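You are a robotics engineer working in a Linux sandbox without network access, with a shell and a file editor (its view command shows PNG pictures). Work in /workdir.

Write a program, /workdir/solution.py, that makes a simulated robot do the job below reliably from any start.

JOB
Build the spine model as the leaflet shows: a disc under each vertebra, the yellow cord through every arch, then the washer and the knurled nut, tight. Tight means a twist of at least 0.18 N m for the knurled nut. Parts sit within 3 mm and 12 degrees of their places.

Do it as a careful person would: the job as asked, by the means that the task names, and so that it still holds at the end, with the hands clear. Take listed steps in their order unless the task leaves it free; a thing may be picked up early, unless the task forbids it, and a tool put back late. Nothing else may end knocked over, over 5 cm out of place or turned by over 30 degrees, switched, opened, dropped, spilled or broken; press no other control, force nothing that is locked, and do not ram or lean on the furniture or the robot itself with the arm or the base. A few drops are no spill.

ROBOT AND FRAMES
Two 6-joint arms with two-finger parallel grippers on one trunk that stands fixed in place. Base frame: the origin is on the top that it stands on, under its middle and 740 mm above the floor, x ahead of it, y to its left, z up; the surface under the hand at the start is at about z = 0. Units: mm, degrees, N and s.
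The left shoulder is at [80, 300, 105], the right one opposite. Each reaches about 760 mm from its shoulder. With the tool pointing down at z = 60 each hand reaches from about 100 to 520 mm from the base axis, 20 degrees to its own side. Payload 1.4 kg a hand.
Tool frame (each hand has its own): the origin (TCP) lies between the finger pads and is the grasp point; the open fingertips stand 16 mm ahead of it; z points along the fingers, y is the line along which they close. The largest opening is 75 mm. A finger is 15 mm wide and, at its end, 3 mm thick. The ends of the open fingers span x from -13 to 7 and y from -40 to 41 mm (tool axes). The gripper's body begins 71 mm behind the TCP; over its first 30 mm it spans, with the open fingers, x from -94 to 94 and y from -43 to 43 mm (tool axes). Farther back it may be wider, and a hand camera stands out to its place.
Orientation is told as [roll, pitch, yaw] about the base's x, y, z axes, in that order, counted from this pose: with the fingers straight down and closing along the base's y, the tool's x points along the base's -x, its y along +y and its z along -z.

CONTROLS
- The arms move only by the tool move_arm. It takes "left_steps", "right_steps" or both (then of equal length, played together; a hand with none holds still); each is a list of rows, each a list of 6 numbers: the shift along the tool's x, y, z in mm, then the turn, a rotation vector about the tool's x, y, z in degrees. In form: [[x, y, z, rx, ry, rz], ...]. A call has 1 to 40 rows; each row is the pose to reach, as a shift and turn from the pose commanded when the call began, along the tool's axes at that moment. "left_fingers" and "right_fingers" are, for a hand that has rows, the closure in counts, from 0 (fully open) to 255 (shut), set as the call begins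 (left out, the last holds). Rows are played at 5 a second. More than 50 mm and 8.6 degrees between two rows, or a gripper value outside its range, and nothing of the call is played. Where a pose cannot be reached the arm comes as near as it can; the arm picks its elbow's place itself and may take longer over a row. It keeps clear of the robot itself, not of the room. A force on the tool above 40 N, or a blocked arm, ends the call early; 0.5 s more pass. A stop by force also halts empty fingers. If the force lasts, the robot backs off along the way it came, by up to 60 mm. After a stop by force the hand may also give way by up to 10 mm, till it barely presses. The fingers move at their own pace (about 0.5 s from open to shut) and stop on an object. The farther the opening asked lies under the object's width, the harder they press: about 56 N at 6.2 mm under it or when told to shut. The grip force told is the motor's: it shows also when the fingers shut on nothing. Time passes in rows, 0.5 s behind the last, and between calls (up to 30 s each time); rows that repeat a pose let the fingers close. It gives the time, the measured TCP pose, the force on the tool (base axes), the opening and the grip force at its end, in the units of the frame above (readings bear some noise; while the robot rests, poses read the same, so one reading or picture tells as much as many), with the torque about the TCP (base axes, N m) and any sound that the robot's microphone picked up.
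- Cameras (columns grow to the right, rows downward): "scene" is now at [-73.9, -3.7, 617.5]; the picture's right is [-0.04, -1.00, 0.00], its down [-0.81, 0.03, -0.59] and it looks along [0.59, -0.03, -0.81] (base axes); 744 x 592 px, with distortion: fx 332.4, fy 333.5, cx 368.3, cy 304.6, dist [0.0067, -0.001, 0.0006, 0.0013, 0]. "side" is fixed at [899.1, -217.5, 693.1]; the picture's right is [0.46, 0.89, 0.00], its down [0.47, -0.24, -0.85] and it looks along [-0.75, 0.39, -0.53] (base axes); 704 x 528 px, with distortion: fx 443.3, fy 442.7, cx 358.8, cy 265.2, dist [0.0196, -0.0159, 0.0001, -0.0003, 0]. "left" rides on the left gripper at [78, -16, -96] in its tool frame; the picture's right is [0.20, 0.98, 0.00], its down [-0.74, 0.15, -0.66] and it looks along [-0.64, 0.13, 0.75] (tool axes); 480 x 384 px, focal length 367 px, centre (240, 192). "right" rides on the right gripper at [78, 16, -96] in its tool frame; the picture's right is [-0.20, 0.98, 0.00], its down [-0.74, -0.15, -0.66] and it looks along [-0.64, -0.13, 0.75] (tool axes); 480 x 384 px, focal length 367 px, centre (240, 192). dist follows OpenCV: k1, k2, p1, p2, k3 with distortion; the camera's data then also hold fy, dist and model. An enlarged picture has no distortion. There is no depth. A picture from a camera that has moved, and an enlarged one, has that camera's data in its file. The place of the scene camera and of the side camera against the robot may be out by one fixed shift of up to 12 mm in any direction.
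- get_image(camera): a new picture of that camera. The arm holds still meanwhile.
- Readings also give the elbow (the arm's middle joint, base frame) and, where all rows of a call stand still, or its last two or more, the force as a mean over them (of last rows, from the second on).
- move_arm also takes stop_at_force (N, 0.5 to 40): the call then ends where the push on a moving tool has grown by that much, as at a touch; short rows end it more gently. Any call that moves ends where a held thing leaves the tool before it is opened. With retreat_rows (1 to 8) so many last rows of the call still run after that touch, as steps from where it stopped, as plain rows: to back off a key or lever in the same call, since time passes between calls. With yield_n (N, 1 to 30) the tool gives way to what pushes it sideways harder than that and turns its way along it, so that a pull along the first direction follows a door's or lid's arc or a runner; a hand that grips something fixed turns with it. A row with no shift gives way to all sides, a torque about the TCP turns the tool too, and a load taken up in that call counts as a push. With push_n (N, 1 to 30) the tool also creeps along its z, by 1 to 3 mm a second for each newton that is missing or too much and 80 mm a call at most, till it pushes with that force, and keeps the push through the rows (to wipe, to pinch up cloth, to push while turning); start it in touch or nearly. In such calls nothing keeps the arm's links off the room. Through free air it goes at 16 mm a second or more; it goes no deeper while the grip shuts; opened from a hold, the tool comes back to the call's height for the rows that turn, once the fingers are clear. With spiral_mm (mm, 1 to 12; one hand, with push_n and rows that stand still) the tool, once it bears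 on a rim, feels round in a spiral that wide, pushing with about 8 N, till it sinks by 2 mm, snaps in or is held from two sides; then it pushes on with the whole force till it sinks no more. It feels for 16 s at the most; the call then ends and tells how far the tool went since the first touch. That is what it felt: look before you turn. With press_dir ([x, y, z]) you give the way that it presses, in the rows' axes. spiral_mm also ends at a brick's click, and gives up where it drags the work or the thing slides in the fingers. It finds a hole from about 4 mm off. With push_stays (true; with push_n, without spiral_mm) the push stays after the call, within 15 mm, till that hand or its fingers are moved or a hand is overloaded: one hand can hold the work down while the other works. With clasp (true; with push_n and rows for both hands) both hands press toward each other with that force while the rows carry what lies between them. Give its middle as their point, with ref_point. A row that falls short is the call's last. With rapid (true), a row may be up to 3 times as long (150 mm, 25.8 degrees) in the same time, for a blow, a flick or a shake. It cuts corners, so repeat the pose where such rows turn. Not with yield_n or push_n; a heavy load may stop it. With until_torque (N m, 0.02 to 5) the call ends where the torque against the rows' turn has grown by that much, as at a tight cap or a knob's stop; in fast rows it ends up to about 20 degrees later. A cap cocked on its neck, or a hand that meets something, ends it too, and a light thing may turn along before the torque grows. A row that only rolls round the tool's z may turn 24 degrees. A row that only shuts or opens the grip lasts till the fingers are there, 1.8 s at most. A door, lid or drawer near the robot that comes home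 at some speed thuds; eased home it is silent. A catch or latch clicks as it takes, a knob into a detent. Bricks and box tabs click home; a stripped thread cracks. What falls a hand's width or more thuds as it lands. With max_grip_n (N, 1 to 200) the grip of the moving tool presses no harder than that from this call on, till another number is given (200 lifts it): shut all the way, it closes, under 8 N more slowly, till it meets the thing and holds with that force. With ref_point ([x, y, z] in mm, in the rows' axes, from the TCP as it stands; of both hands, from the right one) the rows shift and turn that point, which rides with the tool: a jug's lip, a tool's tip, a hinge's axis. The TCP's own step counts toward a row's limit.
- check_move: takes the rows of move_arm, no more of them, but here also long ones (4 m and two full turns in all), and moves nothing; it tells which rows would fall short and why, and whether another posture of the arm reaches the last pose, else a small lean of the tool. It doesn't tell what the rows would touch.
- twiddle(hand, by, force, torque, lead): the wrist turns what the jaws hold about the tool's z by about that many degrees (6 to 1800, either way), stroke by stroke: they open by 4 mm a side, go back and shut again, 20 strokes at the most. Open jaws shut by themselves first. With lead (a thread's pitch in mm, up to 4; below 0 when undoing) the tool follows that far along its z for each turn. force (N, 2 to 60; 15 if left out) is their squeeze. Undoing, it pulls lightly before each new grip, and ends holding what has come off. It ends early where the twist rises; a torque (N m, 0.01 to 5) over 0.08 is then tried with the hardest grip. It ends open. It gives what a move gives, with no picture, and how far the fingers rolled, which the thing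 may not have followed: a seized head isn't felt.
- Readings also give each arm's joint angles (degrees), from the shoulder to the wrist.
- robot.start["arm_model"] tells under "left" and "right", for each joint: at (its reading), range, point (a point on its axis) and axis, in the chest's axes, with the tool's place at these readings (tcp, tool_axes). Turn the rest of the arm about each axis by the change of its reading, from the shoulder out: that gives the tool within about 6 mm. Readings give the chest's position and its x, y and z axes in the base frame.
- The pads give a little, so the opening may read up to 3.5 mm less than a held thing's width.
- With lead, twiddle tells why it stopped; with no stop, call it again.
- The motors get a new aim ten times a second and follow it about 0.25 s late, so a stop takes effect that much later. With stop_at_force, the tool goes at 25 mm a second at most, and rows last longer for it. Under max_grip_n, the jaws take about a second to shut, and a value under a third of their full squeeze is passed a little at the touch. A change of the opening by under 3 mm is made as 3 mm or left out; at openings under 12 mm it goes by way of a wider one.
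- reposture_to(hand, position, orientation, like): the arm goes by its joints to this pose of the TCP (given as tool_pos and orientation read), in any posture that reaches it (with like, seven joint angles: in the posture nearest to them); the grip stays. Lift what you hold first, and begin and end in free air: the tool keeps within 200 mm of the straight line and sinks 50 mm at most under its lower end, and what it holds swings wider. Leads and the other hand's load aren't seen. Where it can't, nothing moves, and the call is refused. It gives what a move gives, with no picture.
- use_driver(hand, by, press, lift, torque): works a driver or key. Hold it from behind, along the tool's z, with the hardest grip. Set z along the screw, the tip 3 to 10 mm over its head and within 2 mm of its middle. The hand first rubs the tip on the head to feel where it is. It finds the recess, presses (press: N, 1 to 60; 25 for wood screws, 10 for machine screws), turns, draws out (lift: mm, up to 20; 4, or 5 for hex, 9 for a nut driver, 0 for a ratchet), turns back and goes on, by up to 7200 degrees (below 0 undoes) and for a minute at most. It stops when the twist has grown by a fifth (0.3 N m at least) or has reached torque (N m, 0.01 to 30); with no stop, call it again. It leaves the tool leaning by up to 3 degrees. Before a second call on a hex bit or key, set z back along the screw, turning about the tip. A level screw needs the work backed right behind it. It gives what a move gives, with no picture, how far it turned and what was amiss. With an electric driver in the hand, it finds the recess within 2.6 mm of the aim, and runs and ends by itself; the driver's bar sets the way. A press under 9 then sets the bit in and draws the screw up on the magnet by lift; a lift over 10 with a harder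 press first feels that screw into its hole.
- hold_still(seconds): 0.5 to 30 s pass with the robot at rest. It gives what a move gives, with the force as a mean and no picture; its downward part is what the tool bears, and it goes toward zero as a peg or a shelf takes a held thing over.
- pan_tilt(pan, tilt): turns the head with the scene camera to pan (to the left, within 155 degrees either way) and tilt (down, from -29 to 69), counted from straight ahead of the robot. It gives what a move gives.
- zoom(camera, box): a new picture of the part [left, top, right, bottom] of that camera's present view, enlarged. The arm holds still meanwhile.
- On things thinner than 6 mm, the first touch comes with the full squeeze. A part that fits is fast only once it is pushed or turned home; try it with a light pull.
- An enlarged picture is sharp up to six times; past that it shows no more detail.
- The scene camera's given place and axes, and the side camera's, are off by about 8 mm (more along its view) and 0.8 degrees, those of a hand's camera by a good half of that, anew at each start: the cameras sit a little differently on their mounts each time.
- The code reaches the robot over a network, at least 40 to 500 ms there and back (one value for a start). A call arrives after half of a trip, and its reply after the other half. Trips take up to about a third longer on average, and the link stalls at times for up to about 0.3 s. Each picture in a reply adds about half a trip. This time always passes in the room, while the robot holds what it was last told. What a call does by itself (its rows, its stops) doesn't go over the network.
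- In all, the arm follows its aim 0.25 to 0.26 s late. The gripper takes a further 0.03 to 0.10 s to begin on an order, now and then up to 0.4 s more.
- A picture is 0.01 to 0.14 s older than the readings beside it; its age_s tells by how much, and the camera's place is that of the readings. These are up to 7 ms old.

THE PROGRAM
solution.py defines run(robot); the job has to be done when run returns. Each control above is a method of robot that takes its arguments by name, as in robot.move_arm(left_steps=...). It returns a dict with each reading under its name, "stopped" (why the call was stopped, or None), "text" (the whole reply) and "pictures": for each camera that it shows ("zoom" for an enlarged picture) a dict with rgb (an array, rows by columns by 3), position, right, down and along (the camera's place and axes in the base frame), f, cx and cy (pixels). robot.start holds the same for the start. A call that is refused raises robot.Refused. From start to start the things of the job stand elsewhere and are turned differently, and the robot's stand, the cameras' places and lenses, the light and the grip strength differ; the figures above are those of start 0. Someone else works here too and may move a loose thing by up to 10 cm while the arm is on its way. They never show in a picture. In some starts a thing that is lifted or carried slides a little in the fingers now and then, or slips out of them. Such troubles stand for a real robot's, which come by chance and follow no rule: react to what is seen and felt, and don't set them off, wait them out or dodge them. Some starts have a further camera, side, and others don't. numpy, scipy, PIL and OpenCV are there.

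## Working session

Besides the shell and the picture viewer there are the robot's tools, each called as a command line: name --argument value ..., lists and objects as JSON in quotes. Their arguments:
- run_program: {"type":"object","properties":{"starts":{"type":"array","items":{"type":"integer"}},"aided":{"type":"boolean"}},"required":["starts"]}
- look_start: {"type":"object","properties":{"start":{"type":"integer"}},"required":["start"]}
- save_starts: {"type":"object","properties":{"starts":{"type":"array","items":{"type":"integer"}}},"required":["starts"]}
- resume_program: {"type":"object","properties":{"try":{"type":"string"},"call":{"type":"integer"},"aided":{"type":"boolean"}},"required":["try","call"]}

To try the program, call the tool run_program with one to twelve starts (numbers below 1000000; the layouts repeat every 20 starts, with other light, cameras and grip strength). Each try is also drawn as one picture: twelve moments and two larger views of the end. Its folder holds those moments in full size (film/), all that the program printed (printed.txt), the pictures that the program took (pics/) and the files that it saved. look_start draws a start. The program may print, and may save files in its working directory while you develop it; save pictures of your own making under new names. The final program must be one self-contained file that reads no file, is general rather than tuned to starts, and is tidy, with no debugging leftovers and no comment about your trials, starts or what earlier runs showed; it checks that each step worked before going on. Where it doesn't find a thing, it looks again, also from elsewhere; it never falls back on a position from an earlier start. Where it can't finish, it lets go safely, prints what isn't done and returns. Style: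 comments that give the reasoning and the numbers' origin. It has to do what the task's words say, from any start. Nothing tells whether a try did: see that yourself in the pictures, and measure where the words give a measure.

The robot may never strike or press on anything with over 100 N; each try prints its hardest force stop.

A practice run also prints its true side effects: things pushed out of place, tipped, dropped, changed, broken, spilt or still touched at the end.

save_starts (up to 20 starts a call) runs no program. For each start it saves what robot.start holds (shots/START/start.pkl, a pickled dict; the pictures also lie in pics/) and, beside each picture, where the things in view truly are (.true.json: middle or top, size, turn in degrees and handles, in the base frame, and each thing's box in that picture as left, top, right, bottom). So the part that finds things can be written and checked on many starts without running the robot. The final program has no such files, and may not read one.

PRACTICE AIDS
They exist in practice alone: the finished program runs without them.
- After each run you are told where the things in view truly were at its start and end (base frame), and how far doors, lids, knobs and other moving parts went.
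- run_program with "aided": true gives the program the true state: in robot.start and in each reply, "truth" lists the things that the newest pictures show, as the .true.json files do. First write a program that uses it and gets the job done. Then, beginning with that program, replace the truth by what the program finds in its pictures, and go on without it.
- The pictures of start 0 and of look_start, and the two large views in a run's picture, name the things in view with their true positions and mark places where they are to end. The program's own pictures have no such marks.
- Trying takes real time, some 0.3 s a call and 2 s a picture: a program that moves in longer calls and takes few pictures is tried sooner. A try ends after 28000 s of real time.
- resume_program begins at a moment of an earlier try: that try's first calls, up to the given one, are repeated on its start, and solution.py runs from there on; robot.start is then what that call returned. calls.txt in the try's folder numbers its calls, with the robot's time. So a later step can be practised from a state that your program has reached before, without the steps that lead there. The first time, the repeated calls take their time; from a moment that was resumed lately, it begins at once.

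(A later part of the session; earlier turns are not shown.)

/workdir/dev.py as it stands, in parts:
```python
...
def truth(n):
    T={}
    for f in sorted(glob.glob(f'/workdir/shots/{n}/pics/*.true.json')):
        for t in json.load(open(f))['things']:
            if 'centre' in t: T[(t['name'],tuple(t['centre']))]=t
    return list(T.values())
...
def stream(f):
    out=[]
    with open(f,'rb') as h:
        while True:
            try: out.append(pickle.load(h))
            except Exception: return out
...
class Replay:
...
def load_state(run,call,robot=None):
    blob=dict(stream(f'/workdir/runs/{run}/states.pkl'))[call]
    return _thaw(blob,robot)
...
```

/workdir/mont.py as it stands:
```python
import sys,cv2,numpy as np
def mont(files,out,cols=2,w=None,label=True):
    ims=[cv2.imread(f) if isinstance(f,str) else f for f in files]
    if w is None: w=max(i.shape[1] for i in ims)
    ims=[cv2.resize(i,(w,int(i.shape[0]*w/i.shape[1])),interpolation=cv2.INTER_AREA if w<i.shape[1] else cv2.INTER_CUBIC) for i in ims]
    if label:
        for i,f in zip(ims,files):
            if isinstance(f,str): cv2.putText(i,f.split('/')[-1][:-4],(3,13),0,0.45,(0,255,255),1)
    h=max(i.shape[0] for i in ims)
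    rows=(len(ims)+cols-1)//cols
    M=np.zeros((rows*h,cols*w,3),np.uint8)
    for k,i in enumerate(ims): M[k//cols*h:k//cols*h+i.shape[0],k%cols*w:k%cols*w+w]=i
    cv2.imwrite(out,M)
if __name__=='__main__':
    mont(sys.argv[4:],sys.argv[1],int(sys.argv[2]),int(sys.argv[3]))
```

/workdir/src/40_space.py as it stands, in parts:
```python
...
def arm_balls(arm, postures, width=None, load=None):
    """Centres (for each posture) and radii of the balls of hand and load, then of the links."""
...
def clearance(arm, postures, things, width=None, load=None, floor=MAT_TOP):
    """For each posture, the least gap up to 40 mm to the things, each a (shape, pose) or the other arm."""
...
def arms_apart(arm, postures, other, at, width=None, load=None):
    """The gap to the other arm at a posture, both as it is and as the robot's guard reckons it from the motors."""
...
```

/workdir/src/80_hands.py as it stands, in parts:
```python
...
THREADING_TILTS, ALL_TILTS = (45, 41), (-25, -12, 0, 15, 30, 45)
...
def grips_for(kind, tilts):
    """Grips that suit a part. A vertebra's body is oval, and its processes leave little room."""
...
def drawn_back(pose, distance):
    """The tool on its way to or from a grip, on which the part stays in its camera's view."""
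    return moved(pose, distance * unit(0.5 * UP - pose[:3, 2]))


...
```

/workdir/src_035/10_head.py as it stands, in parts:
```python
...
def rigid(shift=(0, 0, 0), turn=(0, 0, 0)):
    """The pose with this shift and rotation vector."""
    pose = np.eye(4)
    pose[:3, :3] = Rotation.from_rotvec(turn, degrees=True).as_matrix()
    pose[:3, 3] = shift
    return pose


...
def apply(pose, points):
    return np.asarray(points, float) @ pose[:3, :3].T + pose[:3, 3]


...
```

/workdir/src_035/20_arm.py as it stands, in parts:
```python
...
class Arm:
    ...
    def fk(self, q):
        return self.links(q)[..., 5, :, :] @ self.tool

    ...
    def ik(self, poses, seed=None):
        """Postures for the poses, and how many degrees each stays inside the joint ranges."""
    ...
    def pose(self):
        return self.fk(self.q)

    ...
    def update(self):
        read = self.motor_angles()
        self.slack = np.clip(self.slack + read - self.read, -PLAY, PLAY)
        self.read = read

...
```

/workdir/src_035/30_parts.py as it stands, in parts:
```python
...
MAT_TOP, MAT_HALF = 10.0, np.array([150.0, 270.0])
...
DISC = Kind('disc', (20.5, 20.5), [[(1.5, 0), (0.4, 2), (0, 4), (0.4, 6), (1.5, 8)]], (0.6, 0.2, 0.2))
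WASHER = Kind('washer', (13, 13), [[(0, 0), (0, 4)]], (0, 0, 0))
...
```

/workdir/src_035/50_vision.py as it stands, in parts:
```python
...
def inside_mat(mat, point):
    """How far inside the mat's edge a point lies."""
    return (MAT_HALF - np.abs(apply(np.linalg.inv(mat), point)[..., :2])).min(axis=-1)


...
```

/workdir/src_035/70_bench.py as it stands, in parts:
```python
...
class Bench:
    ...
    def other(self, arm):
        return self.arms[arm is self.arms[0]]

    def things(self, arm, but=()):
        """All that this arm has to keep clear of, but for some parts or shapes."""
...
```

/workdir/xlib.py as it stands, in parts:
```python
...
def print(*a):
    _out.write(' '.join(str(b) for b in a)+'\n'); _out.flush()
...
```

```bash
cd /workdir && cat > t18.py <<'E'
from dev import *
for run,call,kind in (("035_start60",325,DISC),("035_start73",298,DISC),("035_start74",354,WASHER)):
    J=load_state(run,call,Replay(run))
    part=[p for p in J.loose if p.kind is kind][0]
    print(run,part.place,part.slope,'in mat frame',apply(np.linalg.inv(J.mat),part.place),'leaflet',apply(np.linalg.inv(J.leaflet),part.place),len(J.failed))
    arm=J.arms[0]; print(' offset',arm.offset)
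    grips=grips_for(kind,ALL_TILTS)
    for leeway in (14,7):
        backs=(0,20,50)
        postures, room = arm.ik(np.array([drawn_back(part.pose @ grip, back) for grip in grips for back in backs]))
        room=room.reshape(-1,3).min(axis=1)-3
        width=2*kind.radius+leeway
        T=J.things(arm,[part,J.other(arm)])
        G=np.array([clearance(arm,postures,[t],width,floor=-99).reshape(-1,3).min(axis=1) for t in T[:7]])+10-leeway
        centres,radii=arm_balls(arm,postures,width)
        ground = MAT_TOP * (inside_mat(J.mat, centres) > -radii) + np.where(radii > 5, 6, -2.5)
        gr=(centres[...,2]-radii-ground).min(axis=1).reshape(-1,3).min(axis=1)
        allv=np.vstack([room,G,gr])
        for k in np.argsort(-allv.min(axis=0))[:5]:
            print('  ',leeway,'tilt',ALL_TILTS[k//36],'az',k%36*10,'room,post,cloth,equip,leaflet,rod,cord,ped,ground',allv[:,k].round(1))
E
python3 t18.py; python3 - <<'E'
import sys; sys.path.insert(0,'/workdir')
from dev import *
for n in (0,13,14,6,9,15,10,16):
    print(n,[(t['name'],t['centre'],t.get('size'),t.get('yaw')) for t in truth(n) if not any(k in t['name'] for k in ('vertebra','disc','washer','nut','stand'))])
E
```

```text
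035_start60 [530.43 332.93  -3.95] 0.0 in mat frame [243.12 238.18 -13.92] leaflet [ 61.61 263.01  -3.92] 1
 offset [ 0.18  0.49 -0.86  0.75 -2.22  0.66]
   14 tilt 45 az 330 room,post,cloth,equip,leaflet,rod,cord,ped,ground [55.6 36.   4.  36.   3.2 36.  36.  36.  -0.5]
   14 tilt 15 az 60 room,post,cloth,equip,leaflet,rod,cord,ped,ground [14.1 36.  13.7 36.  -2.9 36.  36.  36.  -0.8]
   14 tilt 15 az 70 room,post,cloth,equip,leaflet,rod,cord,ped,ground [10.6 36.  12.  36.  -2.9 36.  36.  36.  -0.8]
   14 tilt 30 az 0 room,post,cloth,equip,leaflet,rod,cord,ped,ground [51.7 36.  23.9 36.  -3.4 36.  36.  36.  -0.6]
   14 tilt 15 az 10 room,post,cloth,equip,leaflet,rod,cord,ped,ground [23.8 36.  28.4 36.  -3.7 36.  36.  36.  -0.8]
   7 tilt 45 az 330 room,post,cloth,equip,leaflet,rod,cord,ped,ground [55.6 43.  11.  43.  11.7 43.  43.  43.  -0.5]
   7 tilt 30 az 350 room,post,cloth,equip,leaflet,rod,cord,ped,ground [50.4 43.  31.3 43.   2.3 43.  43.  43.  -0.6]
   7 tilt 30 az 20 room,post,cloth,equip,leaflet,rod,cord,ped,ground [50.  43.  41.9 43.   1.9 43.  43.  43.  -0.6]
   7 tilt 30 az 0 room,post,cloth,equip,leaflet,rod,cord,ped,ground [51.7 43.  34.1 43.   7.  43.  43.  43.  -0.6]
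   7 tilt 30 az 10 room,post,cloth,equip,leaflet,rod,cord,ped,ground [51.6 43.  37.6 43.   5.4 43.  43.  43.  -0.6]
035_start73 [609.69 304.89  -4.66] 0.0 in mat frame [271.62 269.81 -14.68] leaflet [ 87.72 257.94  -4.68] 0
 offset [-1.39  0.82 -0.46  5.19  1.25  1.99]
   14 tilt 45 az 0 room,post,cloth,equip,leaflet,rod,cord,ped,ground [72.9 36.  -7.2 36.  -7.  36.  36.  36.  -7.2]
   14 tilt 30 az 0 room,post,cloth,equip,leaflet,rod,cord,ped,ground [41.4 36.   0.6 36.  -7.4 36.  36.  36.  -1.3]
   14 tilt 30 az 350 room,post,cloth,equip,leaflet,rod,cord,ped,ground [40.5 36.  -0.3 36.  -9.4 36.  36.  36.  -1.3]
   14 tilt 30 az 10 room,post,cloth,equip,leaflet,rod,cord,ped,ground [ 40.7  36.    2.6  36.  -11.   36.   36.   36.   -1.3]
   14 tilt 45 az 350 room,post,cloth,equip,leaflet,rod,cord,ped,ground [ 71.7  36.  -11.4  36.   -6.5  36.   36.   36.   -7.2]
   7 tilt 30 az 0 room,post,cloth,equip,leaflet,rod,cord,ped,ground [41.4 43.  10.6 43.   3.1 43.  43.  43.  -1.3]
   7 tilt 30 az 10 room,post,cloth,equip,leaflet,rod,cord,ped,ground [40.7 43.  12.8 43.  -1.  43.  43.  43.  -1.3]
   7 tilt 30 az 350 room,post,cloth,equip,leaflet,rod,cord,ped,ground [40.5 43.   9.3 43.   0.9 43.  43.  43.  -1.3]
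   7 tilt 30 az 340 room,post,cloth,equip,leaflet,rod,cord,ped,ground [37.7 43.   9.6 43.  -1.7 43.  43.  43.  -1.3]
   7 tilt 45 az 340 room,post,cloth,equip,leaflet,rod,cord,ped,ground [65.8 43.  -4.1 43.   5.9 43.  43.  43.  -1.2]
035_start74 [512.2  282.88  -4.11] 0.0 in mat frame [167.38 273.51 -14.13] leaflet [-13.43 275.44  -4.13] 0
 offset [ 0.24  0.53 -0.99 -2.02 -0.18  0.89]
   14 tilt 30 az 0 room,post,cloth,equip,leaflet,rod,cord,ped,ground [51.4 36.   3.3 36.  28.8 36.  36.  36.  -0.8]
   14 tilt 30 az 350 room,post,cloth,equip,leaflet,rod,cord,ped,ground [51.  36.   1.5 36.  28.5 36.  36.  36.  -0.8]
   14 tilt 30 az 50 room,post,cloth,equip,leaflet,rod,cord,ped,ground [32.2 36.   7.3 36.  27.  36.  36.  36.  -0.8]
   14 tilt 30 az 10 room,post,cloth,equip,leaflet,rod,cord,ped,ground [50.3 36.   2.5 36.  31.7 36.  36.  36.  -0.8]
   14 tilt 30 az 60 room,post,cloth,equip,leaflet,rod,cord,ped,ground [24.5 36.  10.6 36.  23.8 36.  36.  36.  -0.8]
   7 tilt 30 az 330 room,post,cloth,equip,leaflet,rod,cord,ped,ground [45.9 43.   5.3 43.  42.3 43.  43.  43.  -0.8]
   7 tilt 30 az 50 room,post,cloth,equip,leaflet,rod,cord,ped,ground [32.2 43.  15.7 43.  37.2 43.  43.  43.  -0.8]
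   7 tilt 30 az 10 room,post,cloth,equip,leaflet,rod,cord,ped,ground [50.3 43.  12.8 43.  41.9 43.  43.  43.  -0.8]
   7 tilt 30 az 0 room,post,cloth,equip,leaflet,rod,cord,ped,ground [51.4 43.  13.7 43.  38.5 43.  43.  43.  -0.8]
   7 tilt 30 az 340 room,post,cloth,equip,leaflet,rod,cord,ped,ground [49.1 43.   8.2 43.  38.8 43.  43.  43.  -0.8]
0 [('muscle stimulator', [318.0, -301.0, 59.0], [240.0, 110.0, 97.0], 4.0), ('green lead', [453.0, -380.0, 13.0], None, None), ('electrotherapy board', [453.0, -383.0, 5.0], [540.0, 300.0, 10.0], 4.0)]
13 [('muscle stimulator', [344.0, -353.0, 59.0], [240.0, 110.0, 97.0], 1.0), ('green lead', [476.0, -439.0, 13.0], None, None), ('electrotherapy board', [476.0, -441.0, 5.0], [540.0, 300.0, 10.0], 1.0)]
14 [('muscle stimulator', [308.0, -354.0, 59.0], [240.0, 110.0, 97.0], 0.0), ('green lead', [438.0, -442.0, 13.0], None, None), ('electrotherapy board', [438.0, -444.0, 5.0], [540.0, 300.0, 10.0], 0.0)]
6 [('muscle stimulator', [360.0, -366.0, 59.0], [240.0, 110.0, 97.0], 2.0), ('green lead', [492.0, -451.0, 13.0], None, None), ('electrotherapy board', [493.0, -453.0, 5.0], [540.0, 300.0, 10.0], 2.0)]
9 [('muscle stimulator', [337.0, -365.0, 59.0], [240.0, 110.0, 97.0], 3.0), ('green lead', [472.0, -446.0, 13.0], None, None), ('electrotherapy board', [472.0, -448.0, 5.0], [540.0, 300.0, 10.0], 3.0)]
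15 [('muscle stimulator', [275.0, -391.0, 59.0], [240.0, 110.0, 97.0], -6.0), ('suction unit', [534.0, -420.0, 59.0], [240.0, 110.0, 97.0], -6.0), ('blue shorts', [579.0, 384.0, 33.0], None, None)]
10 [('muscle stimulator', [302.0, -382.0, 59.0], [240.0, 110.0, 97.0], -3.0), ('suction unit', [562.0, -397.0, 59.0], [240.0, 110.0, 97.0], -3.0), ('green lead', [427.0, -477.0, 13.0], None, None)]
16 [('muscle stimulator', [318.0, -375.0, 59.0], [240.0, 110.0, 97.0], -4.0), ('suction unit', [577.0, -395.0, 59.0], [240.0, 110.0, 97.0], -4.0), ('electrotherapy board', [441.0, -475.0, 5.0], [540.0, 300.0, 10.0], -4.0)]
```

```bash
cd /workdir && ls runs/035_start73 runs/035_start73/film | head -40; ./py '
ims=[]
for n in (0,13,14,15,6,9):
    p=Fake(n).start["pictures"]
    ims.append(cv2.resize(np.ascontiguousarray(p["scene"]["rgb"][130:330,90:390,::-1]),None,fx=2,fy=2))
mont(ims,"/tmp/a.png",3,600)
'
```

```text
runs/035_start73:
calls.txt
film
film.png
out.txt
pics
printed.txt
replay.pkl
shown.pkl
solution.py
states.pkl

runs/035_start73/film:
00_0s.png
01_43s.png
02_68s.png
03_94s.png
04_120s.png
05_153s.png
06_181s.png
07_225s.png
08_279s.png
09_349s.png
10_437s.png
11_517s.png
```

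View /tmp/a.png

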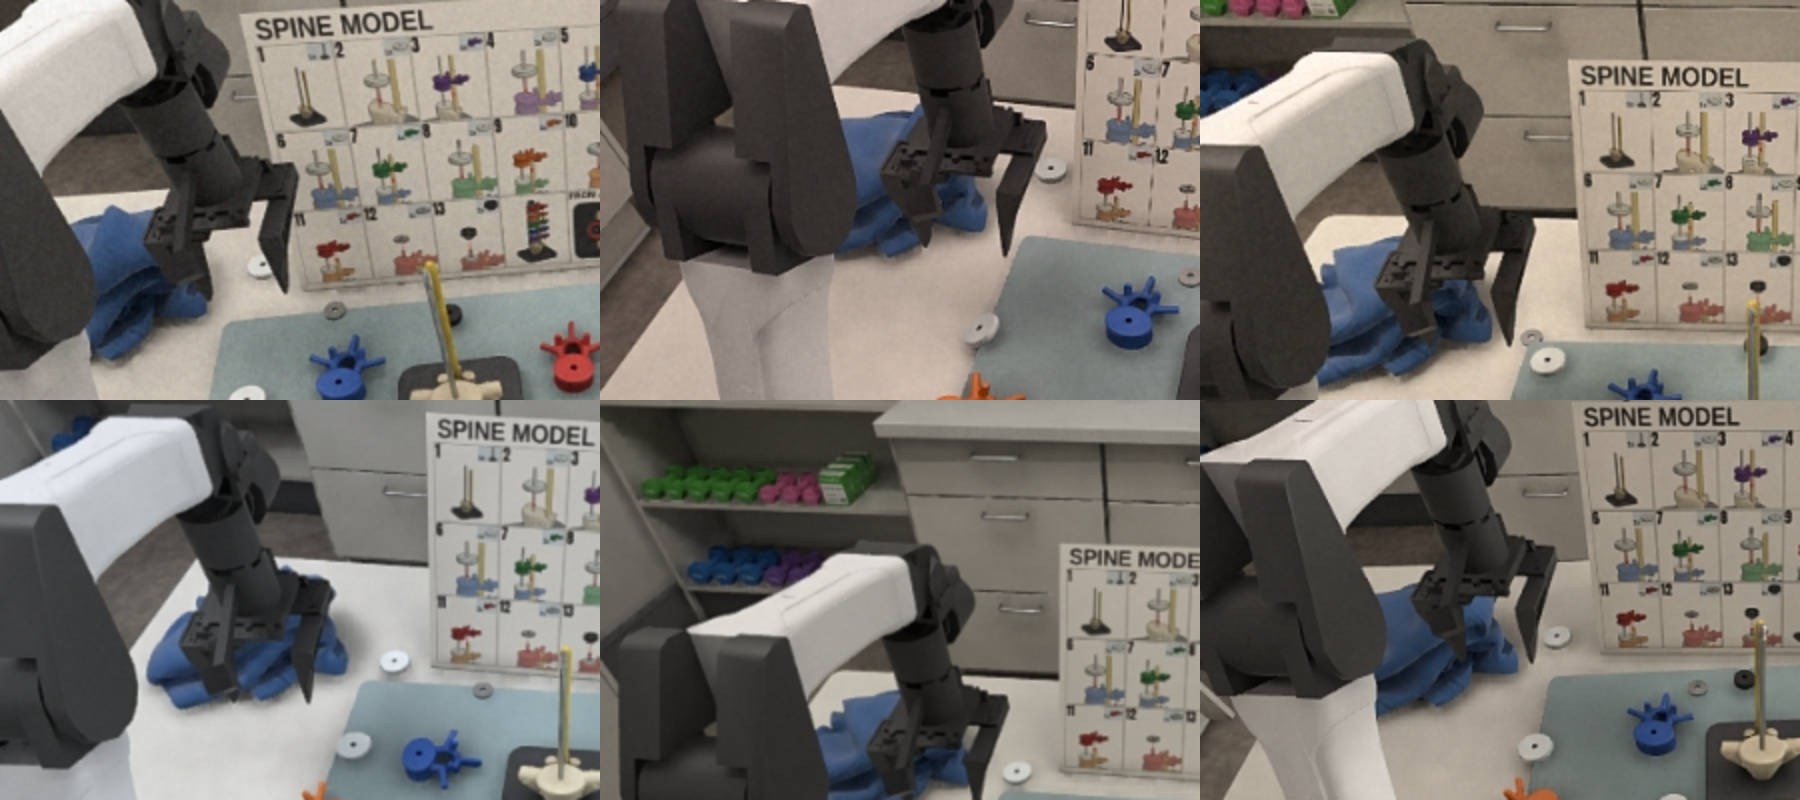

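```bash
cd /workdir && cat x5.py x6.py | head -90; cat t15.py; grep -l truth runs/*/solution.py | tail -5
```

```text
def resume(b): b.__class__=Builder; b.build()
def resume(b):
    arm=b.arm; centre=b.centre
    for stroke in range(3):
        arm.fingers(255,7); nut(b,'grip')
        for a in np.arange(74,15,-6):
            arm.play(arc(b,arm,centre,[a+4,a+2,a])[0],trim=False)
            extra=[l for l in b.link.reply['text'].split('\n') if not l.startswith(('left','right','chest','head','clock'))]
            T=[arm.reading('torque')[2]]+[b.link.call('hold_still',seconds=0.5)['right_torque'][2] for _ in range(3)]
            nut(b,'to %d T %s %.2f %s'%(a,T,np.mean(T),extra))
            if np.median(T)>0.8: return
        arm.open_to(46); nut(b,'open')
        arm.follow(arc(b,arm,centre,np.linspace(a,88,10))[0],190,trim=False)
        arm.follow(arc(b,arm,centre,[84,80])[0],190,trim=False)
from dev import *
import sys
for spec in sys.argv[1:]:
    run,call,lo,hi=spec.split(':'); call,lo,hi=int(call),int(lo),int(hi)
    R=Replay(run); job=load_state(run,call,R); C=[c for c in R.calls if 'refused' not in c[2]]
    name=next(k for c in C[lo:hi] for k in c[1] if k.endswith('_steps'))[:-6]
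    arm=next(a for a in job.arms if a.name==name); print(run,name)
    rows=[]
    for n in range(lo,hi):
        c,kw,r=C[n]
        if c not in('move_arm','hold_still'): continue
        job.link.reply={**job.link.reply,**r}; arm.update()
        F=np.array(r[name+'_force']); T=np.array(r[name+'_torque'])
        if c=='move_arm':
            if rows: print('%6.1f'%h,'at',p.round(1),'w',np.array([x[2] for x in rows])[[0,-1]],'g',g,'F',np.mean([x[0] for x in rows],0).round(1),'Tz',np.array([x[1][2] for x in rows]))
            rows=[]; h=heading(arm.pose); g=arm.reading('grasp_force'); p=apply(arm.pose,[7,0,6])
        rows.append((F,T,arm.width))
runs/027_start3/solution.py
runs/028_start3/solution.py
runs/029_start3/solution.py
runs/030_start3/solution.py
runs/031_start3/solution.py
```

```bash
cd /workdir && for s in 61 62 64 67 69 70 76 78; do d=runs/035_start$s; echo == $s; grep -E ' (steady|swing|tighten|nut|TROUBLE) ' $d/out.txt | grep -v -E 'found|fetch|look|seated|stage' | cut -c1-220 | head -11 | grep -v ' nut [0-9-]'; done; grep -E ' (steady|swing|tighten|nut|TROUBLE|stroke) ' runs/035_start62/out.txt | cut -c1-150 | head -40
```

```text
== 61
[443 795s] steady right [294.62 -70.43  37.91] [ 0.38  0.64 -0.67] [ 1.04 -0.33  1.71] 1.18 [-0.9, -0.2, 11.7]
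[447 800s] swing left [13.82] [-114.18]
[577 1130s] tighten 0.04 [ 0.    0.07  0.15 -0.07 -0.19  0.24  0.3   0.17  0.29  0.21  0.36] 25.40 52.00
[585 1144s] TROUBLE the left arm cannot reach along its way
[603 1190s] steady right [294.62 -70.43  37.91] [ 0.38  0.64 -0.67] [-1.81 -0.95  2.16] 0.70 [-1.8, -0.6, 13.0]
== 62
[79 163s] TROUBLE the fingers did not close on the disc
[159 306s] TROUBLE the right arm stopped: right hand out of reach, approached as far as the arm can
[480 946s] steady right [286.07 -33.11  37.91] [ 0.48  0.57 -0.67] [-0.74 -3.77  0.87] 0.73 [0.3, -0.1, 12.6]
[484 951s] swing left [15.88] [-112.12]
[623 1302s] tighten 0.02 [ 0.    0.08  0.1   0.08 -0.01  0.18  0.17  0.24  0.17  0.15  0.29  0.27] 25.20 53.30
== 64
[471 983s] steady left [299.49  69.55  37.91] [ 0.   -0.74 -0.67] [-1.14 -0.51  1.61] 1.35 [0.4, -0.4, 11.9]
[475 989s] swing right [118.32] [-9.68]
[594 1327s] tighten 0.02 [0.   0.18 0.1  0.12 0.23 0.3  0.22 0.34] 25.20 51.00
[602 1343s] TROUBLE the right arm cannot reach along its way
[603 1349s] TROUBLE the right arm finds no free way
== 67
[446 720s] steady right [278.02 -47.24  37.91] [ 0.49  0.56 -0.67] [-0.7  -1.55  1.41] 1.12 [-0.2, -0.3, 13.5]
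[450 724s] swing left [13.75] [-114.25]
[565 1018s] tighten 0.03 [ 0.    0.12  0.   -0.21  0.17  0.18  0.25  0.3 ] 25.20 51.10
[573 1029s] TROUBLE the left arm cannot reach along its way
[573 1029s] TROUBLE the left arm finds no free way
== 69
[446 816s] steady right [293.45 -43.82  37.91] [ 0.5   0.55 -0.67] [ 0.1  -0.66  2.  ] 0.85 [0.8, -0.3, 13.4]
[450 821s] swing left [15.56] [-112.44]
[554 1119s] tighten 0.02 [0.   0.15 0.14 0.29 0.27] 25.10 54.30
[562 1133s] TROUBLE the left arm cannot reach along its way
[562 1133s] TROUBLE the left arm finds no free way
== 70
[271 473s] TROUBLE the left arm stopped: stopped in row 6 (left hand): the held thing left the tool; the commanded pose is now the measured one
[446 789s] steady right [283.45 -82.52  37.91] [ 0.38  0.64 -0.67] [-1.28 -2.77  2.53] 1.25 [-0.8, 0.8, 13.2]
[450 794s] swing left [11.69] [-116.31]
[585 1129s] tighten 0.03 [ 0.    0.11  0.12  0.19  0.21  0.23  0.21  0.24 -0.12  0.06  0.32  0.33] 25.40 53.60
[593 1142s] TROUBLE the left arm cannot reach along its way
== 76
[136 239s] TROUBLE the right arm stopped: right hand out of reach, approached as far as the arm can
[139 242s] TROUBLE the right arm stopped: right hand out of reach, approached as far as the arm can
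[461 789s] steady right [324.27 -76.78  37.91] [ 0.42  0.61 -0.67] [-0.3  -0.01  1.66] 1.17 [0.4, -0.9, 12.8]
[465 793s] swing left [16.23] [-111.77]
[579 1092s] tighten 0.02 [0.   0.14 0.21 0.22 0.26 0.25 0.34] 26.70 55.70
== 78
[423 670s] steady right [318.13  11.8   37.91] [ 0.31  0.68 -0.67] [-0.1   2.23  0.39] 1.07 [0.7, -0.5, 14.1]
[427 675s] swing left [24.84] [-103.16]
[551 980s] tighten 0.03 [0.   0.17 0.15 0.2  0.21 0.24 0.23 0.28 0.31] 26.90 53.30
[559 993s] TROUBLE the left arm cannot reach along its way
[561 1001s] TROUBLE the left arm stopped: left hand out of reach, approached as far as the arm can
[14 15s] found nut 0.69 [484.82 -13.47  10.  ] 0.00 0.00
[79 163s] TROUBLE the fingers did not close on the disc
[159 306s] TROUBLE the right arm stopped: right hand out of reach, approached as far as the arm can
[441 876s] fetch nut right 1.25 [487.12 -12.66   8.9 ] az 30.00 above 21.26
[444 883s] look nut 0.77 [488.4  -10.81   9.16] [1.27 1.85 0.26] -2.28 0.00
[470 925s] seated nut 0.62 [-1.26 -2.01 -1.26] [ 0.    0.   -1.06]
[480 946s] steady right [286.07 -33.11  37.91] [ 0.48  0.57 -0.67] [-0.74 -3.77  0.87] 0.73 [0.3, -0.1, 12.6]
[484 951s] swing left [15.88] [-112.12]
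[489 960s] nut -112.12 0.64 [-2.67 -2.2   0.11] [305.2   21.33 237.11]
[491 964s] nut -48.12 0.76 [-0.44 -2.03  1.97] [307.43  21.49 238.97]
[493 968s] nut 15.88 0.78 [-1.   -1.11  1.24] [306.87  22.42 238.24]
[496 977s] stroke 2160.00 128.05 27.40 0.00
[500 992s] stroke 2031.95 128.09 25.60 0.00
[504 1006s] stroke 1903.86 128.05 25.60 0.00
[508 1021s] stroke 1775.81 128.02 26.20 0.00
[512 1035s] stroke 1647.79 127.86 26.80 0.00
[516 1050s] stroke 1519.93 127.84 27.40 0.00
[520 1065s] stroke 1392.09 127.80 27.40 0.00
[524 1079s] stroke 1264.29 128.03 25.50 0.00
[528 1095s] stroke 1136.26 127.87 25.90 0.00
[532 1109s] stroke 1008.39 128.30 26.00 0.00
[536 1124s] stroke 880.10 127.94 26.80 0.00
[540 1139s] stroke 752.16 128.04 27.30 0.00
[544 1153s] stroke 624.12 128.06 27.30 0.00
[548 1168s] stroke 496.06 128.08 25.60 0.00
[552 1182s] stroke 367.98 127.91 25.70 0.00
[556 1197s] stroke 240.07 127.85 26.20 0.00
[560 1212s] stroke 112.23 127.77 26.90 0.00
[623 1302s] tighten 0.02 [ 0.    0.08  0.1   0.08 -0.01  0.18  0.17  0.24  0.17  0.15  0.29  0.27] 25.20 53.30
[623 1302s] stroke -15.55 89.92 25.20 0.28
[626 1306s] nut -112.12 0.66 [-2.11 -1.85 -0.  ] [304.39  19.9  232.24]
[628 1310s] nut -48.12 0.61 [ 2.26 -1.01  1.47] [308.76  20.74 233.71]
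[630 1314s] nut 15.88 0.62 [0.99 1.76 0.5 ] [307.49  23.5  232.74]
[631 1316s] TROUBLE the left arm cannot reach along its way
[649 1359s] steady right [286.07 -33.11  37.91] [ 0.48  0.57 -0.67] [ 2.04 -1.24  0.6 ] 1.15 [0.1, -0.6, 13.0]
[653 1364s] swing left [15.88] [-112.12]
[658 1376s] nut -112.12 0.63 [-2.49 -2.57  0.11] [304.01  19.18 232.35]
[660 1379s] nut -48.12 0.60 [ 2.29 -0.77  1.67] [308.79  20.98 233.91]
[662 1383s] nut 15.88 0.63 [0.97 1.53 0.34] [307.47  23.27 232.58]
[710 1449s] tighten 0.04 [0.   0.21 0.26 0.28 0.24 0.   0.   0.15 0.24 0.38] 25.30 54.10
```

```bash
cd /workdir && grep -n -B1 -A6 "truth" runs/031_start3/solution.py | head -40; cut -c1-220 runs/031_start3/out.txt | grep -v trim | head -44; ./py '
for run,ns in (("035_start62",(158,)),("035_start76",(135,138)),("035_start78",(560,))):
    C=[c for c in stream(f"runs/{run}/replay.pkl") if "refused" not in c[2]]
    for n in ns:
      for m in (n-1,n,n+1):
        name,kw,r=C[m]
        if any("reach" in k for k in r): print(run,m,name,list(kw),r.get("right_tool_pos"), r.get("right_joint angles"),r.get("left_tool_pos"), [ (r[k]) for k in r if "reach" in k])
'
```

```text
1672-def tr(b,word=''):
1673:    r=b.link.call('get_image',camera='scene'); T=r.get('truth',[]); T=T.get('things',[]) if isinstance(T,dict) else T
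1674:    log('truth',*[(t['name'][-12:],t['centre'],t.get('yaw'),t.get('tilt')) for t in T if word in t['name'] and 'centre' in t and t['centre'][2]>62 and 'leafl' not in t['name']])
1675-def heard(b): log('reply',[l for l in b.link.reply['text'].split('\n') if not l.startswith(('left_','right_','chest','head','clock'))])
1676-def run(robot): pass
1677-def nut(b,tag=''):
1678:    r=b.link.call('get_image',camera=b.cam); T=r.get('truth',[])
1679-    a=b.arm
1680-    log(tag,*[(t['name'][-5:],t['centre'],t.get('yaw'),t.get('tilt'),t.get('foot_top_z')) for t in T if t['name'] in('knurled nut','spine stand')],'F',a.reading('force'),a.reading('torque'),'w',a.width,'az %.1f'%bearing(a.pose[:3,2]),a.pose[:3,3])
1681-
1682-def arc(b,arm,centre,azs,tilt=72,deep=6):
1683-    poses=[]
1684-    for a in azs:
[669 1213s] grip ('stand', [293.0, 7.0, 129.0], -84.0, 0, [10.0, 248.0]) ('d nut', [281.0, 6.0, 238.0], -120.0, 0, [231.0, 246.0]) F [0.3, -1.0, 2.2] [0.08, 0.06, 0.11] w 25.40 az 79.7 [278.62   1.49 247.42]
[674 1218s] to 74 T [0.19, 0.23, 0.34, 0.18] 0.23 [] ('stand', [293.0, 7.0, 129.0], -84.0, 0, [10.0, 248.0]) ('d nut', [281.0, 6.0, 238.0], -126.0, 0, [231.0, 246.0]) F [2.2, -1.2, 1.1] [0.08, 0.08, 0.18] w 25.40 az 74.4
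[679 1223s] to 68 T [0.39, 0.18, 0.35, 0.21] 0.28 [] ('stand', [293.0, 7.0, 129.0], -84.0, 0, [10.0, 248.0]) ('d nut', [281.0, 6.0, 238.0], -132.0, 0, [231.0, 246.0]) F [1.7, -0.2, 0.6] [-0.14, -0.12, 0.21] w 25.40 az 68
[684 1229s] to 62 T [0.45, 0.22, 0.19, 0.35] 0.30 [] ('stand', [293.0, 7.0, 129.0], -84.0, 0, [10.0, 248.0]) ('d nut', [281.0, 6.0, 238.0], -138.0, 0, [231.0, 246.0]) F [1.8, -1.1, 0.9] [0.28, 0.05, 0.35] w 25.20 az 62.8
[689 1234s] to 56 T [0.53, 0.21, 0.2, 0.2] 0.28 [] ('stand', [292.0, 6.0, 129.0], -85.0, 0, [10.0, 248.0]) ('d nut', [280.0, 5.0, 238.0], -144.0, 0, [231.0, 246.0]) F [0.8, 0.2, -0.6] [-0.12, -0.11, 0.2] w 25.20 az 56.6 
[694 1240s] to 50 T [0.67, 0.34, 0.27, 0.31] 0.40 [] ('stand', [292.0, 6.0, 129.0], -85.0, 0, [10.0, 248.0]) ('d nut', [280.0, 5.0, 238.0], -150.0, 0, [231.0, 246.0]) F [0.9, -2.5, -1.9] [0.04, 0.05, 0.31] w 25.40 az 50.
[699 1245s] to 44 T [0.7, 0.39, 0.28, 0.31] 0.42 [] ('stand', [291.0, 6.0, 129.0], -86.0, 0, [10.0, 248.0]) ('d nut', [279.0, 5.0, 238.0], -155.0, 0, [231.0, 246.0]) F [1.4, -1.4, -0.9] [-0.09, 0.08, 0.31] w 25.40 az 45.
[704 1250s] to 38 T [0.58, 0.35, 0.33, 0.37] 0.41 [] ('stand', [290.0, 5.0, 129.0], -87.0, 0, [10.0, 248.0]) ('d nut', [278.0, 4.0, 238.0], -158.0, 0, [231.0, 246.0]) F [0.9, -3.2, -0.2] [0.14, -0.02, 0.37] w 25.60 az 39
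[709 1255s] to 32 T [0.57, 0.32, 0.39, 0.28] 0.39 [] ('stand', [290.0, 5.0, 129.0], -87.0, 0, [10.0, 248.0]) ('d nut', [278.0, 4.0, 238.0], -159.0, 0, [231.0, 246.0]) F [-0.8, -3.5, -0.4] [0.03, 0.02, 0.28] w 26.30 az 33
[714 1261s] to 26 T [0.39, 0.34, 0.23, 0.27] 0.31 [] ('stand', [290.0, 5.0, 129.0], -87.0, 0, [10.0, 248.0]) ('d nut', [278.0, 4.0, 238.0], -160.0, 0, [231.0, 246.0]) F [-0.1, -2.2, -0.4] [0.09, 0.06, 0.27] w 26.70 az 27
[719 1266s] to 20 T [0.4, 0.22, 0.28, 0.34] 0.31 [] ('stand', [290.0, 5.0, 129.0], -87.0, 0, [10.0, 248.0]) ('d nut', [278.0, 4.0, 238.0], -160.0, 0, [231.0, 246.0]) F [1.2, -3.0, -0.1] [0.22, 0.18, 0.34] w 26.80 az 21.1
[721 1268s] open ('stand', [290.0, 5.0, 129.0], -87.0, 0, [10.0, 248.0]) ('d nut', [278.0, 4.0, 238.0], -160.0, 0, [231.0, 246.0]) F [0.4, 0.3, -0.5] [0.02, 0.01, 0.05] w 46.80 az 19.8 [275.38   2.36 247.64]
[725 1275s] grip ('stand', [290.0, 5.0, 129.0], -87.0, 0, [10.0, 248.0]) ('d nut', [278.0, 4.0, 238.0], -160.0, 0, [231.0, 246.0]) F [1.5, -1.2, 1.1] [0.03, 0.01, 0.25] w 25.90 az 80.1 [276.46   0.02 247.09]
[730 1281s] to 74 T [0.37, 0.27, 0.26, 0.29] 0.30 [] ('stand', [290.0, 5.0, 129.0], -87.0, 0, [10.0, 248.0]) ('d nut', [278.0, 5.0, 238.0], -161.0, 0, [231.0, 246.0]) F [1.6, -0.8, 1.1] [-0.04, -0.04, 0.29] w 26.40 az 75
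[735 1286s] to 68 T [0.32, 0.2, 0.25, 0.25] 0.26 [] ('stand', [290.0, 5.0, 129.0], -87.0, 0, [10.0, 248.0]) ('d nut', [278.0, 5.0, 238.0], -161.0, 0, [231.0, 246.0]) F [2.2, -1.0, 0.3] [0.02, -0.08, 0.25] w 26.70 az 69.2
[740 1291s] to 62 T [0.12, 0.12, 0.1, 0.1] 0.11 [] ('stand', [290.0, 5.0, 129.0], -87.0, 0, [10.0, 248.0]) ('d nut', [278.0, 5.0, 238.0], -161.0, 0, [231.0, 246.0]) F [0.2, -0.2, -1.4] [0.0, -0.08, 0.1] w 26.80 az 62.5 [
[745 1297s] to 56 T [0.2, 0.06, 0.08, 0.08] 0.11 [] ('stand', [290.0, 5.0, 129.0], -87.0, 0, [10.0, 248.0]) ('d nut', [278.0, 5.0, 238.0], -161.0, 0, [231.0, 246.0]) F [1.8, 0.3, 0.0] [-0.02, -0.11, 0.08] w 26.50 az 56.4
[750 1302s] to 50 T [0.08, 0.06, -0.02, 0.04] 0.04 [] ('stand', [290.0, 5.0, 129.0], -87.0, 0, [10.0, 248.0]) ('d nut', [278.0, 5.0, 238.0], -161.0, 0, [231.0, 246.0]) F [0.0, -2.7, 0.1] [0.01, 0.08, 0.04] w 26.00 az 50.
[755 1307s] to 44 T [0.11, 0.14, 0.02, 0.07] 0.09 [] ('stand', [290.0, 5.0, 129.0], -87.0, 0, [10.0, 248.0]) ('d nut', [278.0, 5.0, 238.0], -161.0, 0, [231.0, 246.0]) F [-1.4, -3.0, 0.1] [-0.01, 0.2, 0.07] w 25.20 az 44.
[760 1313s] to 38 T [0.5, 0.44, 0.37, 0.21] 0.38 [] ('stand', [290.0, 5.0, 129.0], -87.0, 0, [10.0, 248.0]) ('d nut', [278.0, 4.0, 238.0], -162.0, 0, [231.0, 246.0]) F [3.6, 0.8, 0.0] [-0.02, 0.03, 0.21] w 25.10 az 39.0 
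[765 1318s] to 32 T [0.78, 0.47, 0.5, 0.31] 0.52 [] ('stand', [289.0, 3.0, 129.0], -89.0, 0, [10.0, 248.0]) ('d nut', [277.0, 3.0, 238.0], -165.0, 0, [231.0, 246.0]) F [1.8, -1.2, -0.2] [-0.09, 0.0, 0.31] w 25.50 az 33.2
[770 1323s] to 26 T [0.45, 0.45, 0.32, 0.35] 0.39 [] ('stand', [288.0, 3.0, 129.0], -90.0, 0, [10.0, 248.0]) ('d nut', [276.0, 3.0, 238.0], -167.0, 0, [231.0, 246.0]) F [4.4, -0.3, 0.1] [-0.09, 0.06, 0.35] w 25.90 az 27.
[775 1329s] to 20 T [0.43, 0.42, 0.4, 0.33] 0.40 [] ('stand', [287.0, 2.0, 129.0], -91.0, 0, [10.0, 248.0]) ('d nut', [275.0, 3.0, 238.0], -168.0, 0, [231.0, 246.0]) F [2.5, -1.1, 0.6] [-0.21, 0.02, 0.33] w 26.40 az 20.9
[777 1330s] open ('stand', [287.0, 2.0, 129.0], -91.0, 0, [10.0, 248.0]) ('d nut', [275.0, 3.0, 238.0], -168.0, 0, [231.0, 246.0]) F [0.1, -2.5, -1.3] [-0.01, -0.01, 0.03] w 46.40 az 20.5 [275.75   2.72 246.38]
[781 1338s] grip ('stand', [287.0, 2.0, 129.0], -91.0, 0, [10.0, 248.0]) ('d nut', [275.0, 3.0, 238.0], -168.0, 0, [231.0, 246.0]) F [0.8, -1.0, -0.4] [0.05, 0.01, 0.12] w 25.00 az 80.2 [275.32   0.14 248.05]
[786 1343s] to 74 T [0.58, 0.26, 0.45, 0.25] 0.39 [] ('stand', [287.0, 2.0, 129.0], -92.0, 0, [10.0, 248.0]) ('d nut', [275.0, 2.0, 238.0], -170.0, 0, [231.0, 246.0]) F [0.9, -2.0, 1.8] [-0.04, 0.07, 0.25] w 25.20 az 75.
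[791 1349s] to 68 T [0.38, 0.38, 0.27, 0.3] 0.33 [] ('stand', [286.0, 2.0, 129.0], -92.0, 0, [10.0, 248.0]) ('d nut', [274.0, 2.0, 238.0], -171.0, 0, [231.0, 246.0]) F [0.7, -0.9, 3.7] [-0.17, -0.07, 0.3] w 25.70 az 69.7
[796 1354s] to 62 T [0.34, 0.29, 0.34, 0.31] 0.32 [] ('stand', [286.0, 2.0, 129.0], -92.0, 0, [10.0, 248.0]) ('d nut', [274.0, 2.0, 238.0], -171.0, 0, [231.0, 246.0]) F [1.7, -0.7, 0.9] [-0.11, -0.07, 0.31] w 26.30 az 63
[801 1360s] to 56 T [0.7, 0.33, 0.22, 0.29] 0.39 [] ('stand', [286.0, 2.0, 129.0], -92.0, 0, [10.0, 248.0]) ('d nut', [274.0, 2.0, 238.0], -172.0, 0, [231.0, 246.0]) F [1.3, 1.1, -1.0] [-0.09, -0.21, 0.29] w 26.70 az 57.
[806 1365s] to 50 T [0.26, 0.28, 0.27, 0.27] 0.27 [] ('stand', [286.0, 2.0, 129.0], -92.0, 0, [10.0, 248.0]) ('d nut', [274.0, 2.0, 238.0], -172.0, 0, [231.0, 246.0]) F [2.0, -0.2, -0.3] [-0.02, -0.11, 0.27] w 26.70 az 5
[811 1370s] to 44 T [0.22, 0.11, 0.11, 0.13] 0.14 [] ('stand', [286.0, 1.0, 129.0], -92.0, 0, [10.0, 248.0]) ('d nut', [274.0, 2.0, 238.0], -172.0, 0, [231.0, 246.0]) F [3.6, 2.2, 0.3] [0.04, -0.07, 0.13] w 26.10 az 44.7
[816 1375s] to 38 T [-0.14, 0.03, 0.03, 0.02] -0.02 [] ('stand', [286.0, 1.0, 129.0], -92.0, 0, [10.0, 248.0]) ('d nut', [274.0, 2.0, 238.0], -172.0, 0, [231.0, 246.0]) F [4.4, 1.7, 0.4] [-0.06, -0.06, 0.02] w 25.20 az 3
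[821 1381s] to 32 T [0.45, 0.25, 0.27, 0.29] 0.32 [] ('stand', [286.0, 1.0, 129.0], -92.0, 0, [10.0, 248.0]) ('d nut', [274.0, 2.0, 238.0], -172.0, 0, [231.0, 246.0]) F [4.4, 1.3, -0.7] [-0.12, -0.09, 0.29] w 24.80 az 32
[826 1386s] to 26 T [0.41, 0.37, 0.36, 0.3] 0.36 [] ('stand', [285.0, 1.0, 129.0], -93.0, 0, [10.0, 248.0]) ('d nut', [273.0, 1.0, 238.0], -173.0, 0, [231.0, 246.0]) F [5.5, 1.6, -0.7] [-0.07, 0.13, 0.3] w 24.70 az 26.4 
[831 1391s] to 20 T [0.63, 0.34, 0.3, 0.36] 0.41 [] ('stand', [282.0, -2.0, 129.0], -96.0, 0, [10.0, 248.0]) ('d nut', [271.0, 0.0, 238.0], -177.0, 0, [231.0, 246.0]) F [2.7, -1.5, -0.3] [-0.14, 0.14, 0.36] w 25.00 az 20
[833 1393s] open ('stand', [282.0, -2.0, 129.0], -96.0, 0, [10.0, 248.0]) ('d nut', [271.0, 0.0, 238.0], -177.0, 0, [231.0, 246.0]) F [0.3, -0.8, -1.6] [0.01, 0.0, 0.04] w 46.90 az 19.9 [277.18   2.33 248.14]
[835 1398s] cpu 1.70
035_start62 158 move_arm ['right_steps'] [250.6, -36.3, 155.8] [59.8, -11.3, 0.0, 112.8, 43.7, 107.6, 26.0] [294.8, 6.5, 340.9] ['row 2 (row 2: the arm would meet the other arm; short by 19.0 mm and 2.0 degrees)']
035_start76 135 move_arm ['right_steps'] [272.5, -52.5, 149.6] [57.3, -8.7, 0.0, 111.5, 46.0, 113.9, 33.5] [345.1, -22.7, 332.4] ['row 1 (row 1: the arm would meet the other arm; short by 4.0 mm and 0.0 degrees)']
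035_start76 138 move_arm ['right_steps'] [275.0, -54.5, 149.9] [56.8, -8.8, 0.0, 111.5, 46.0, 113.9, 33.2] [345.1, -22.7, 332.4] ['row 1 (row 1: the arm would meet the other arm; short by 10.0 mm and 1.0 degrees)']
035_start78 560 move_arm ['left_steps'] [321.1, 11.2, 38.5] [45.2, 6.4, 0.0, 129.3, -1.7, 73.8, -16.8] [227.6, 257.8, 522.5] ['row 13 (row 13: joint 4 at its end (1 is at the shoulder); short by 27.0 mm and 4.0 degrees)']
```

```bash
cd /workdir && cat > t19.py <<'E'
from dev import *
for run,m in (("035_start62",158),("035_start76",135),("035_start76",138)):
    C=[c for c in stream(f"runs/{run}/replay.pkl") if "refused" not in c[2]]
    cps=[n for n,_ in stream(f"runs/{run}/states.pkl") if n<=m]
    J=load_state(run,cps[-1],Replay(run))
    L,R=J.arms
    for c in C[m-6:m]: J.link.reply={**J.link.reply,**c[2]}
    L.update();R.update()
    start=R.fk(R.read)
    steps=C[m][1]['right_steps']
    print(run,m,'widths',L.width,R.width,'L',L.pose[:3,3],L.pose[:3,2],'R',R.pose[:3,3],R.pose[:3,2])
    for k,s in enumerate([[0]*6]+steps[:4]):
        q=R.ik(start@rigid(s[:3],s[3:]),R.read)[0]
        a,ra=arm_balls(R,q[None]); b,rb=arm_balls(L,L.read[None])
        D=cdist(a[0],b[0])-ra[:,None]-rb
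        i,j=np.unravel_index(D.argmin(),D.shape)
        print('  row',k,'gap',D.min().round(1),'R ball',i-len(ra),apply(np.linalg.inv(R.fk(q)),a[0,i]),ra[i],'L ball',j-len(rb),apply(np.linalg.inv(L.fk(L.read)),b[0,j]),rb[j], 'planned', arms_apart(R,(q+R.offset)[None],L,L.q))
E
python3 t19.py; grep -n -E "^\[(13[0-9]|14[0-3]) " runs/035_start76/out.txt | cut -c1-170
```

```text
035_start62 158 widths 37.4 60.0 L [302.78  22.34 329.53] [ 0.68 -0.46 -0.57] R [246.91  -7.6  151.59] [ 0.55  0.39 -0.74]
  row 0 gap 24.6 R ball -10 [ -78.83   18.62 -166.34] 42.0 L ball -76 [ -3.  -28.7 -45. ] 10.0 planned [20.1]
  row 1 gap 19.2 R ball -10 [ -79.37   17.57 -166.34] 42.0 L ball -76 [ -3.  -28.7 -45. ] 10.0 planned [14.75]
  row 2 gap 21.0 R ball -10 [ -80.34   15.46 -166.34] 42.0 L ball -62 [ -5.  -30.7 -58. ] 12.0 planned [16.63]
  row 3 gap 32.3 R ball -54 [-85.  24. -69.] 6.0 L ball -136 [  3.75 -21.95  -0.  ] 3.25 planned [23.96]
  row 4 gap 29.2 R ball -73 [-79.  42. -58.] 12.0 L ball -100 [  0.5 -25.2 -25. ] 6.5 planned [21.95]
035_start76 135 widths 36.9 60.1 L [350.33 -20.94 330.96] [ 0.6  -0.55 -0.57] R [277.7  -34.5  155.19] [ 0.64  0.19 -0.74]
  row 0 gap 29.9 R ball -10 [ -76.24   22.76 -166.38] 42.0 L ball -28 [ -2. -32. -75.] 12.0 planned [25.39]
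  row 1 gap 22.1 R ball -10 [ -77.29   21.2  -166.38] 42.0 L ball -28 [ -2. -32. -75.] 12.0 planned [16.86]
  row 2 gap 24.3 R ball -10 [ -79.12   18.   -166.38] 42.0 L ball -28 [ -2. -32. -75.] 12.0 planned [18.83]
  row 3 gap 38.0 R ball -54 [-85.  24. -69.] 6.0 L ball -100 [  0.5  -24.95 -25.  ] 6.5 planned [26.02]
  row 4 gap 36.5 R ball -73 [-79.    42.05 -58.  ] 12.0 L ball -76 [ -3.   -28.45 -45.  ] 10.0 planned [24.77]
035_start76 138 widths 36.9 60.1 L [350.33 -21.27 331.34] [ 0.61 -0.55 -0.57] R [276.7  -38.43 159.77] [ 0.63  0.2  -0.75]
  row 0 gap 27.6 R ball -10 [ -76.94   21.74 -166.38] 42.0 L ball -28 [ -2. -32. -75.] 12.0 planned [22.71]
  row 1 gap 23.9 R ball -10 [ -77.32   21.15 -166.38] 42.0 L ball -62 [ -5.   -30.45 -58.  ] 12.0 planned [17.59]
  row 2 gap 22.4 R ball -10 [ -77.73   20.49 -166.38] 42.0 L ball -62 [ -5.   -30.45 -58.  ] 12.0 planned [15.7]
  row 3 gap 30.9 R ball -10 [ -78.33   19.47 -166.38] 42.0 L ball -78 [-14.   -28.45 -45.  ] 10.0 planned [21.55]
  row 4 gap 44.8 R ball -10 [ -78.9    18.43 -166.38] 42.0 L ball -110 [-35.5  -24.95 -25.  ] 6.5 planned [32.37]
130:[130 227s] trim left [ 11.1   -0.17 136.49   0.6   76.81 -13.44] [ 1.    1.    0.78 -1.    1.    1.  ] [ 0.43  0.49  0.22 -1.    0.95  0.43] [ 0.02 -0.06 -0.2  -0.12 
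131:[131 228s] arrived [ 1.62 -0.3  -0.41]
132:[132 231s] gripped 36.90 41.00 21.90 [ 3.36 -1.17  1.13]
133:[133 233s] trim left [ 10.06  -8.68 134.93   9.54  76.74 -14.24] [-1. -1. -1.  1. -1. -1.] [-0.25 -0.78 -0.66  0.7  -0.76 -0.3 ] [-0.14 -0.11 -0.05  0.44 -0.4   0.07]
134:[134 237s] trim left [49.72  6.66 63.99 54.45 95.94  4.09] [ 1.  1. -1.  1.  1.  1.] [ 0.39  0.65 -0.85  0.78  0.61  0.4 ] [ 0.04  0.22 -0.19  0.08 -0.17 -0.04]
135:[136 239s] TROUBLE the right arm stopped: right hand out of reach, approached as far as the arm can
136:[136 239s] checkpoint
137:[139 242s] TROUBLE the right arm stopped: right hand out of reach, approached as far as the arm can
138:[139 242s] checkpoint
139:[141 248s] trim left [ 23.97 -15.22 139.64  10.65  89.62  -0.12] [-1. -1.  1. -1. -1. -1.] [-0.28 -0.41  0.2  -0.82 -0.51 -0.21] [-0.06  0.21 -0.18 -0.1   0.37  0.12]
140:[142 249s] trim left [ 23.68  -7.52 136.3    6.55  90.04  -0.12] [-1.  1. -1. -1.  1.  1.] [-0.04  0.55 -0.66 -1.19  0.78  0.64] [ 0.24 -0.23  0.28 -0.38 -0.05  0.12]
141:[143 251s] trim left [ 24.33  -4.74 140.16  -0.73  90.36   0.5 ] [ 1.    1.    1.   -1.    0.02  1.  ] [ 0.13  0.69  0.39 -1.13 -0.35  0.08] [-0.41  0.14  0.15  0.03 
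```

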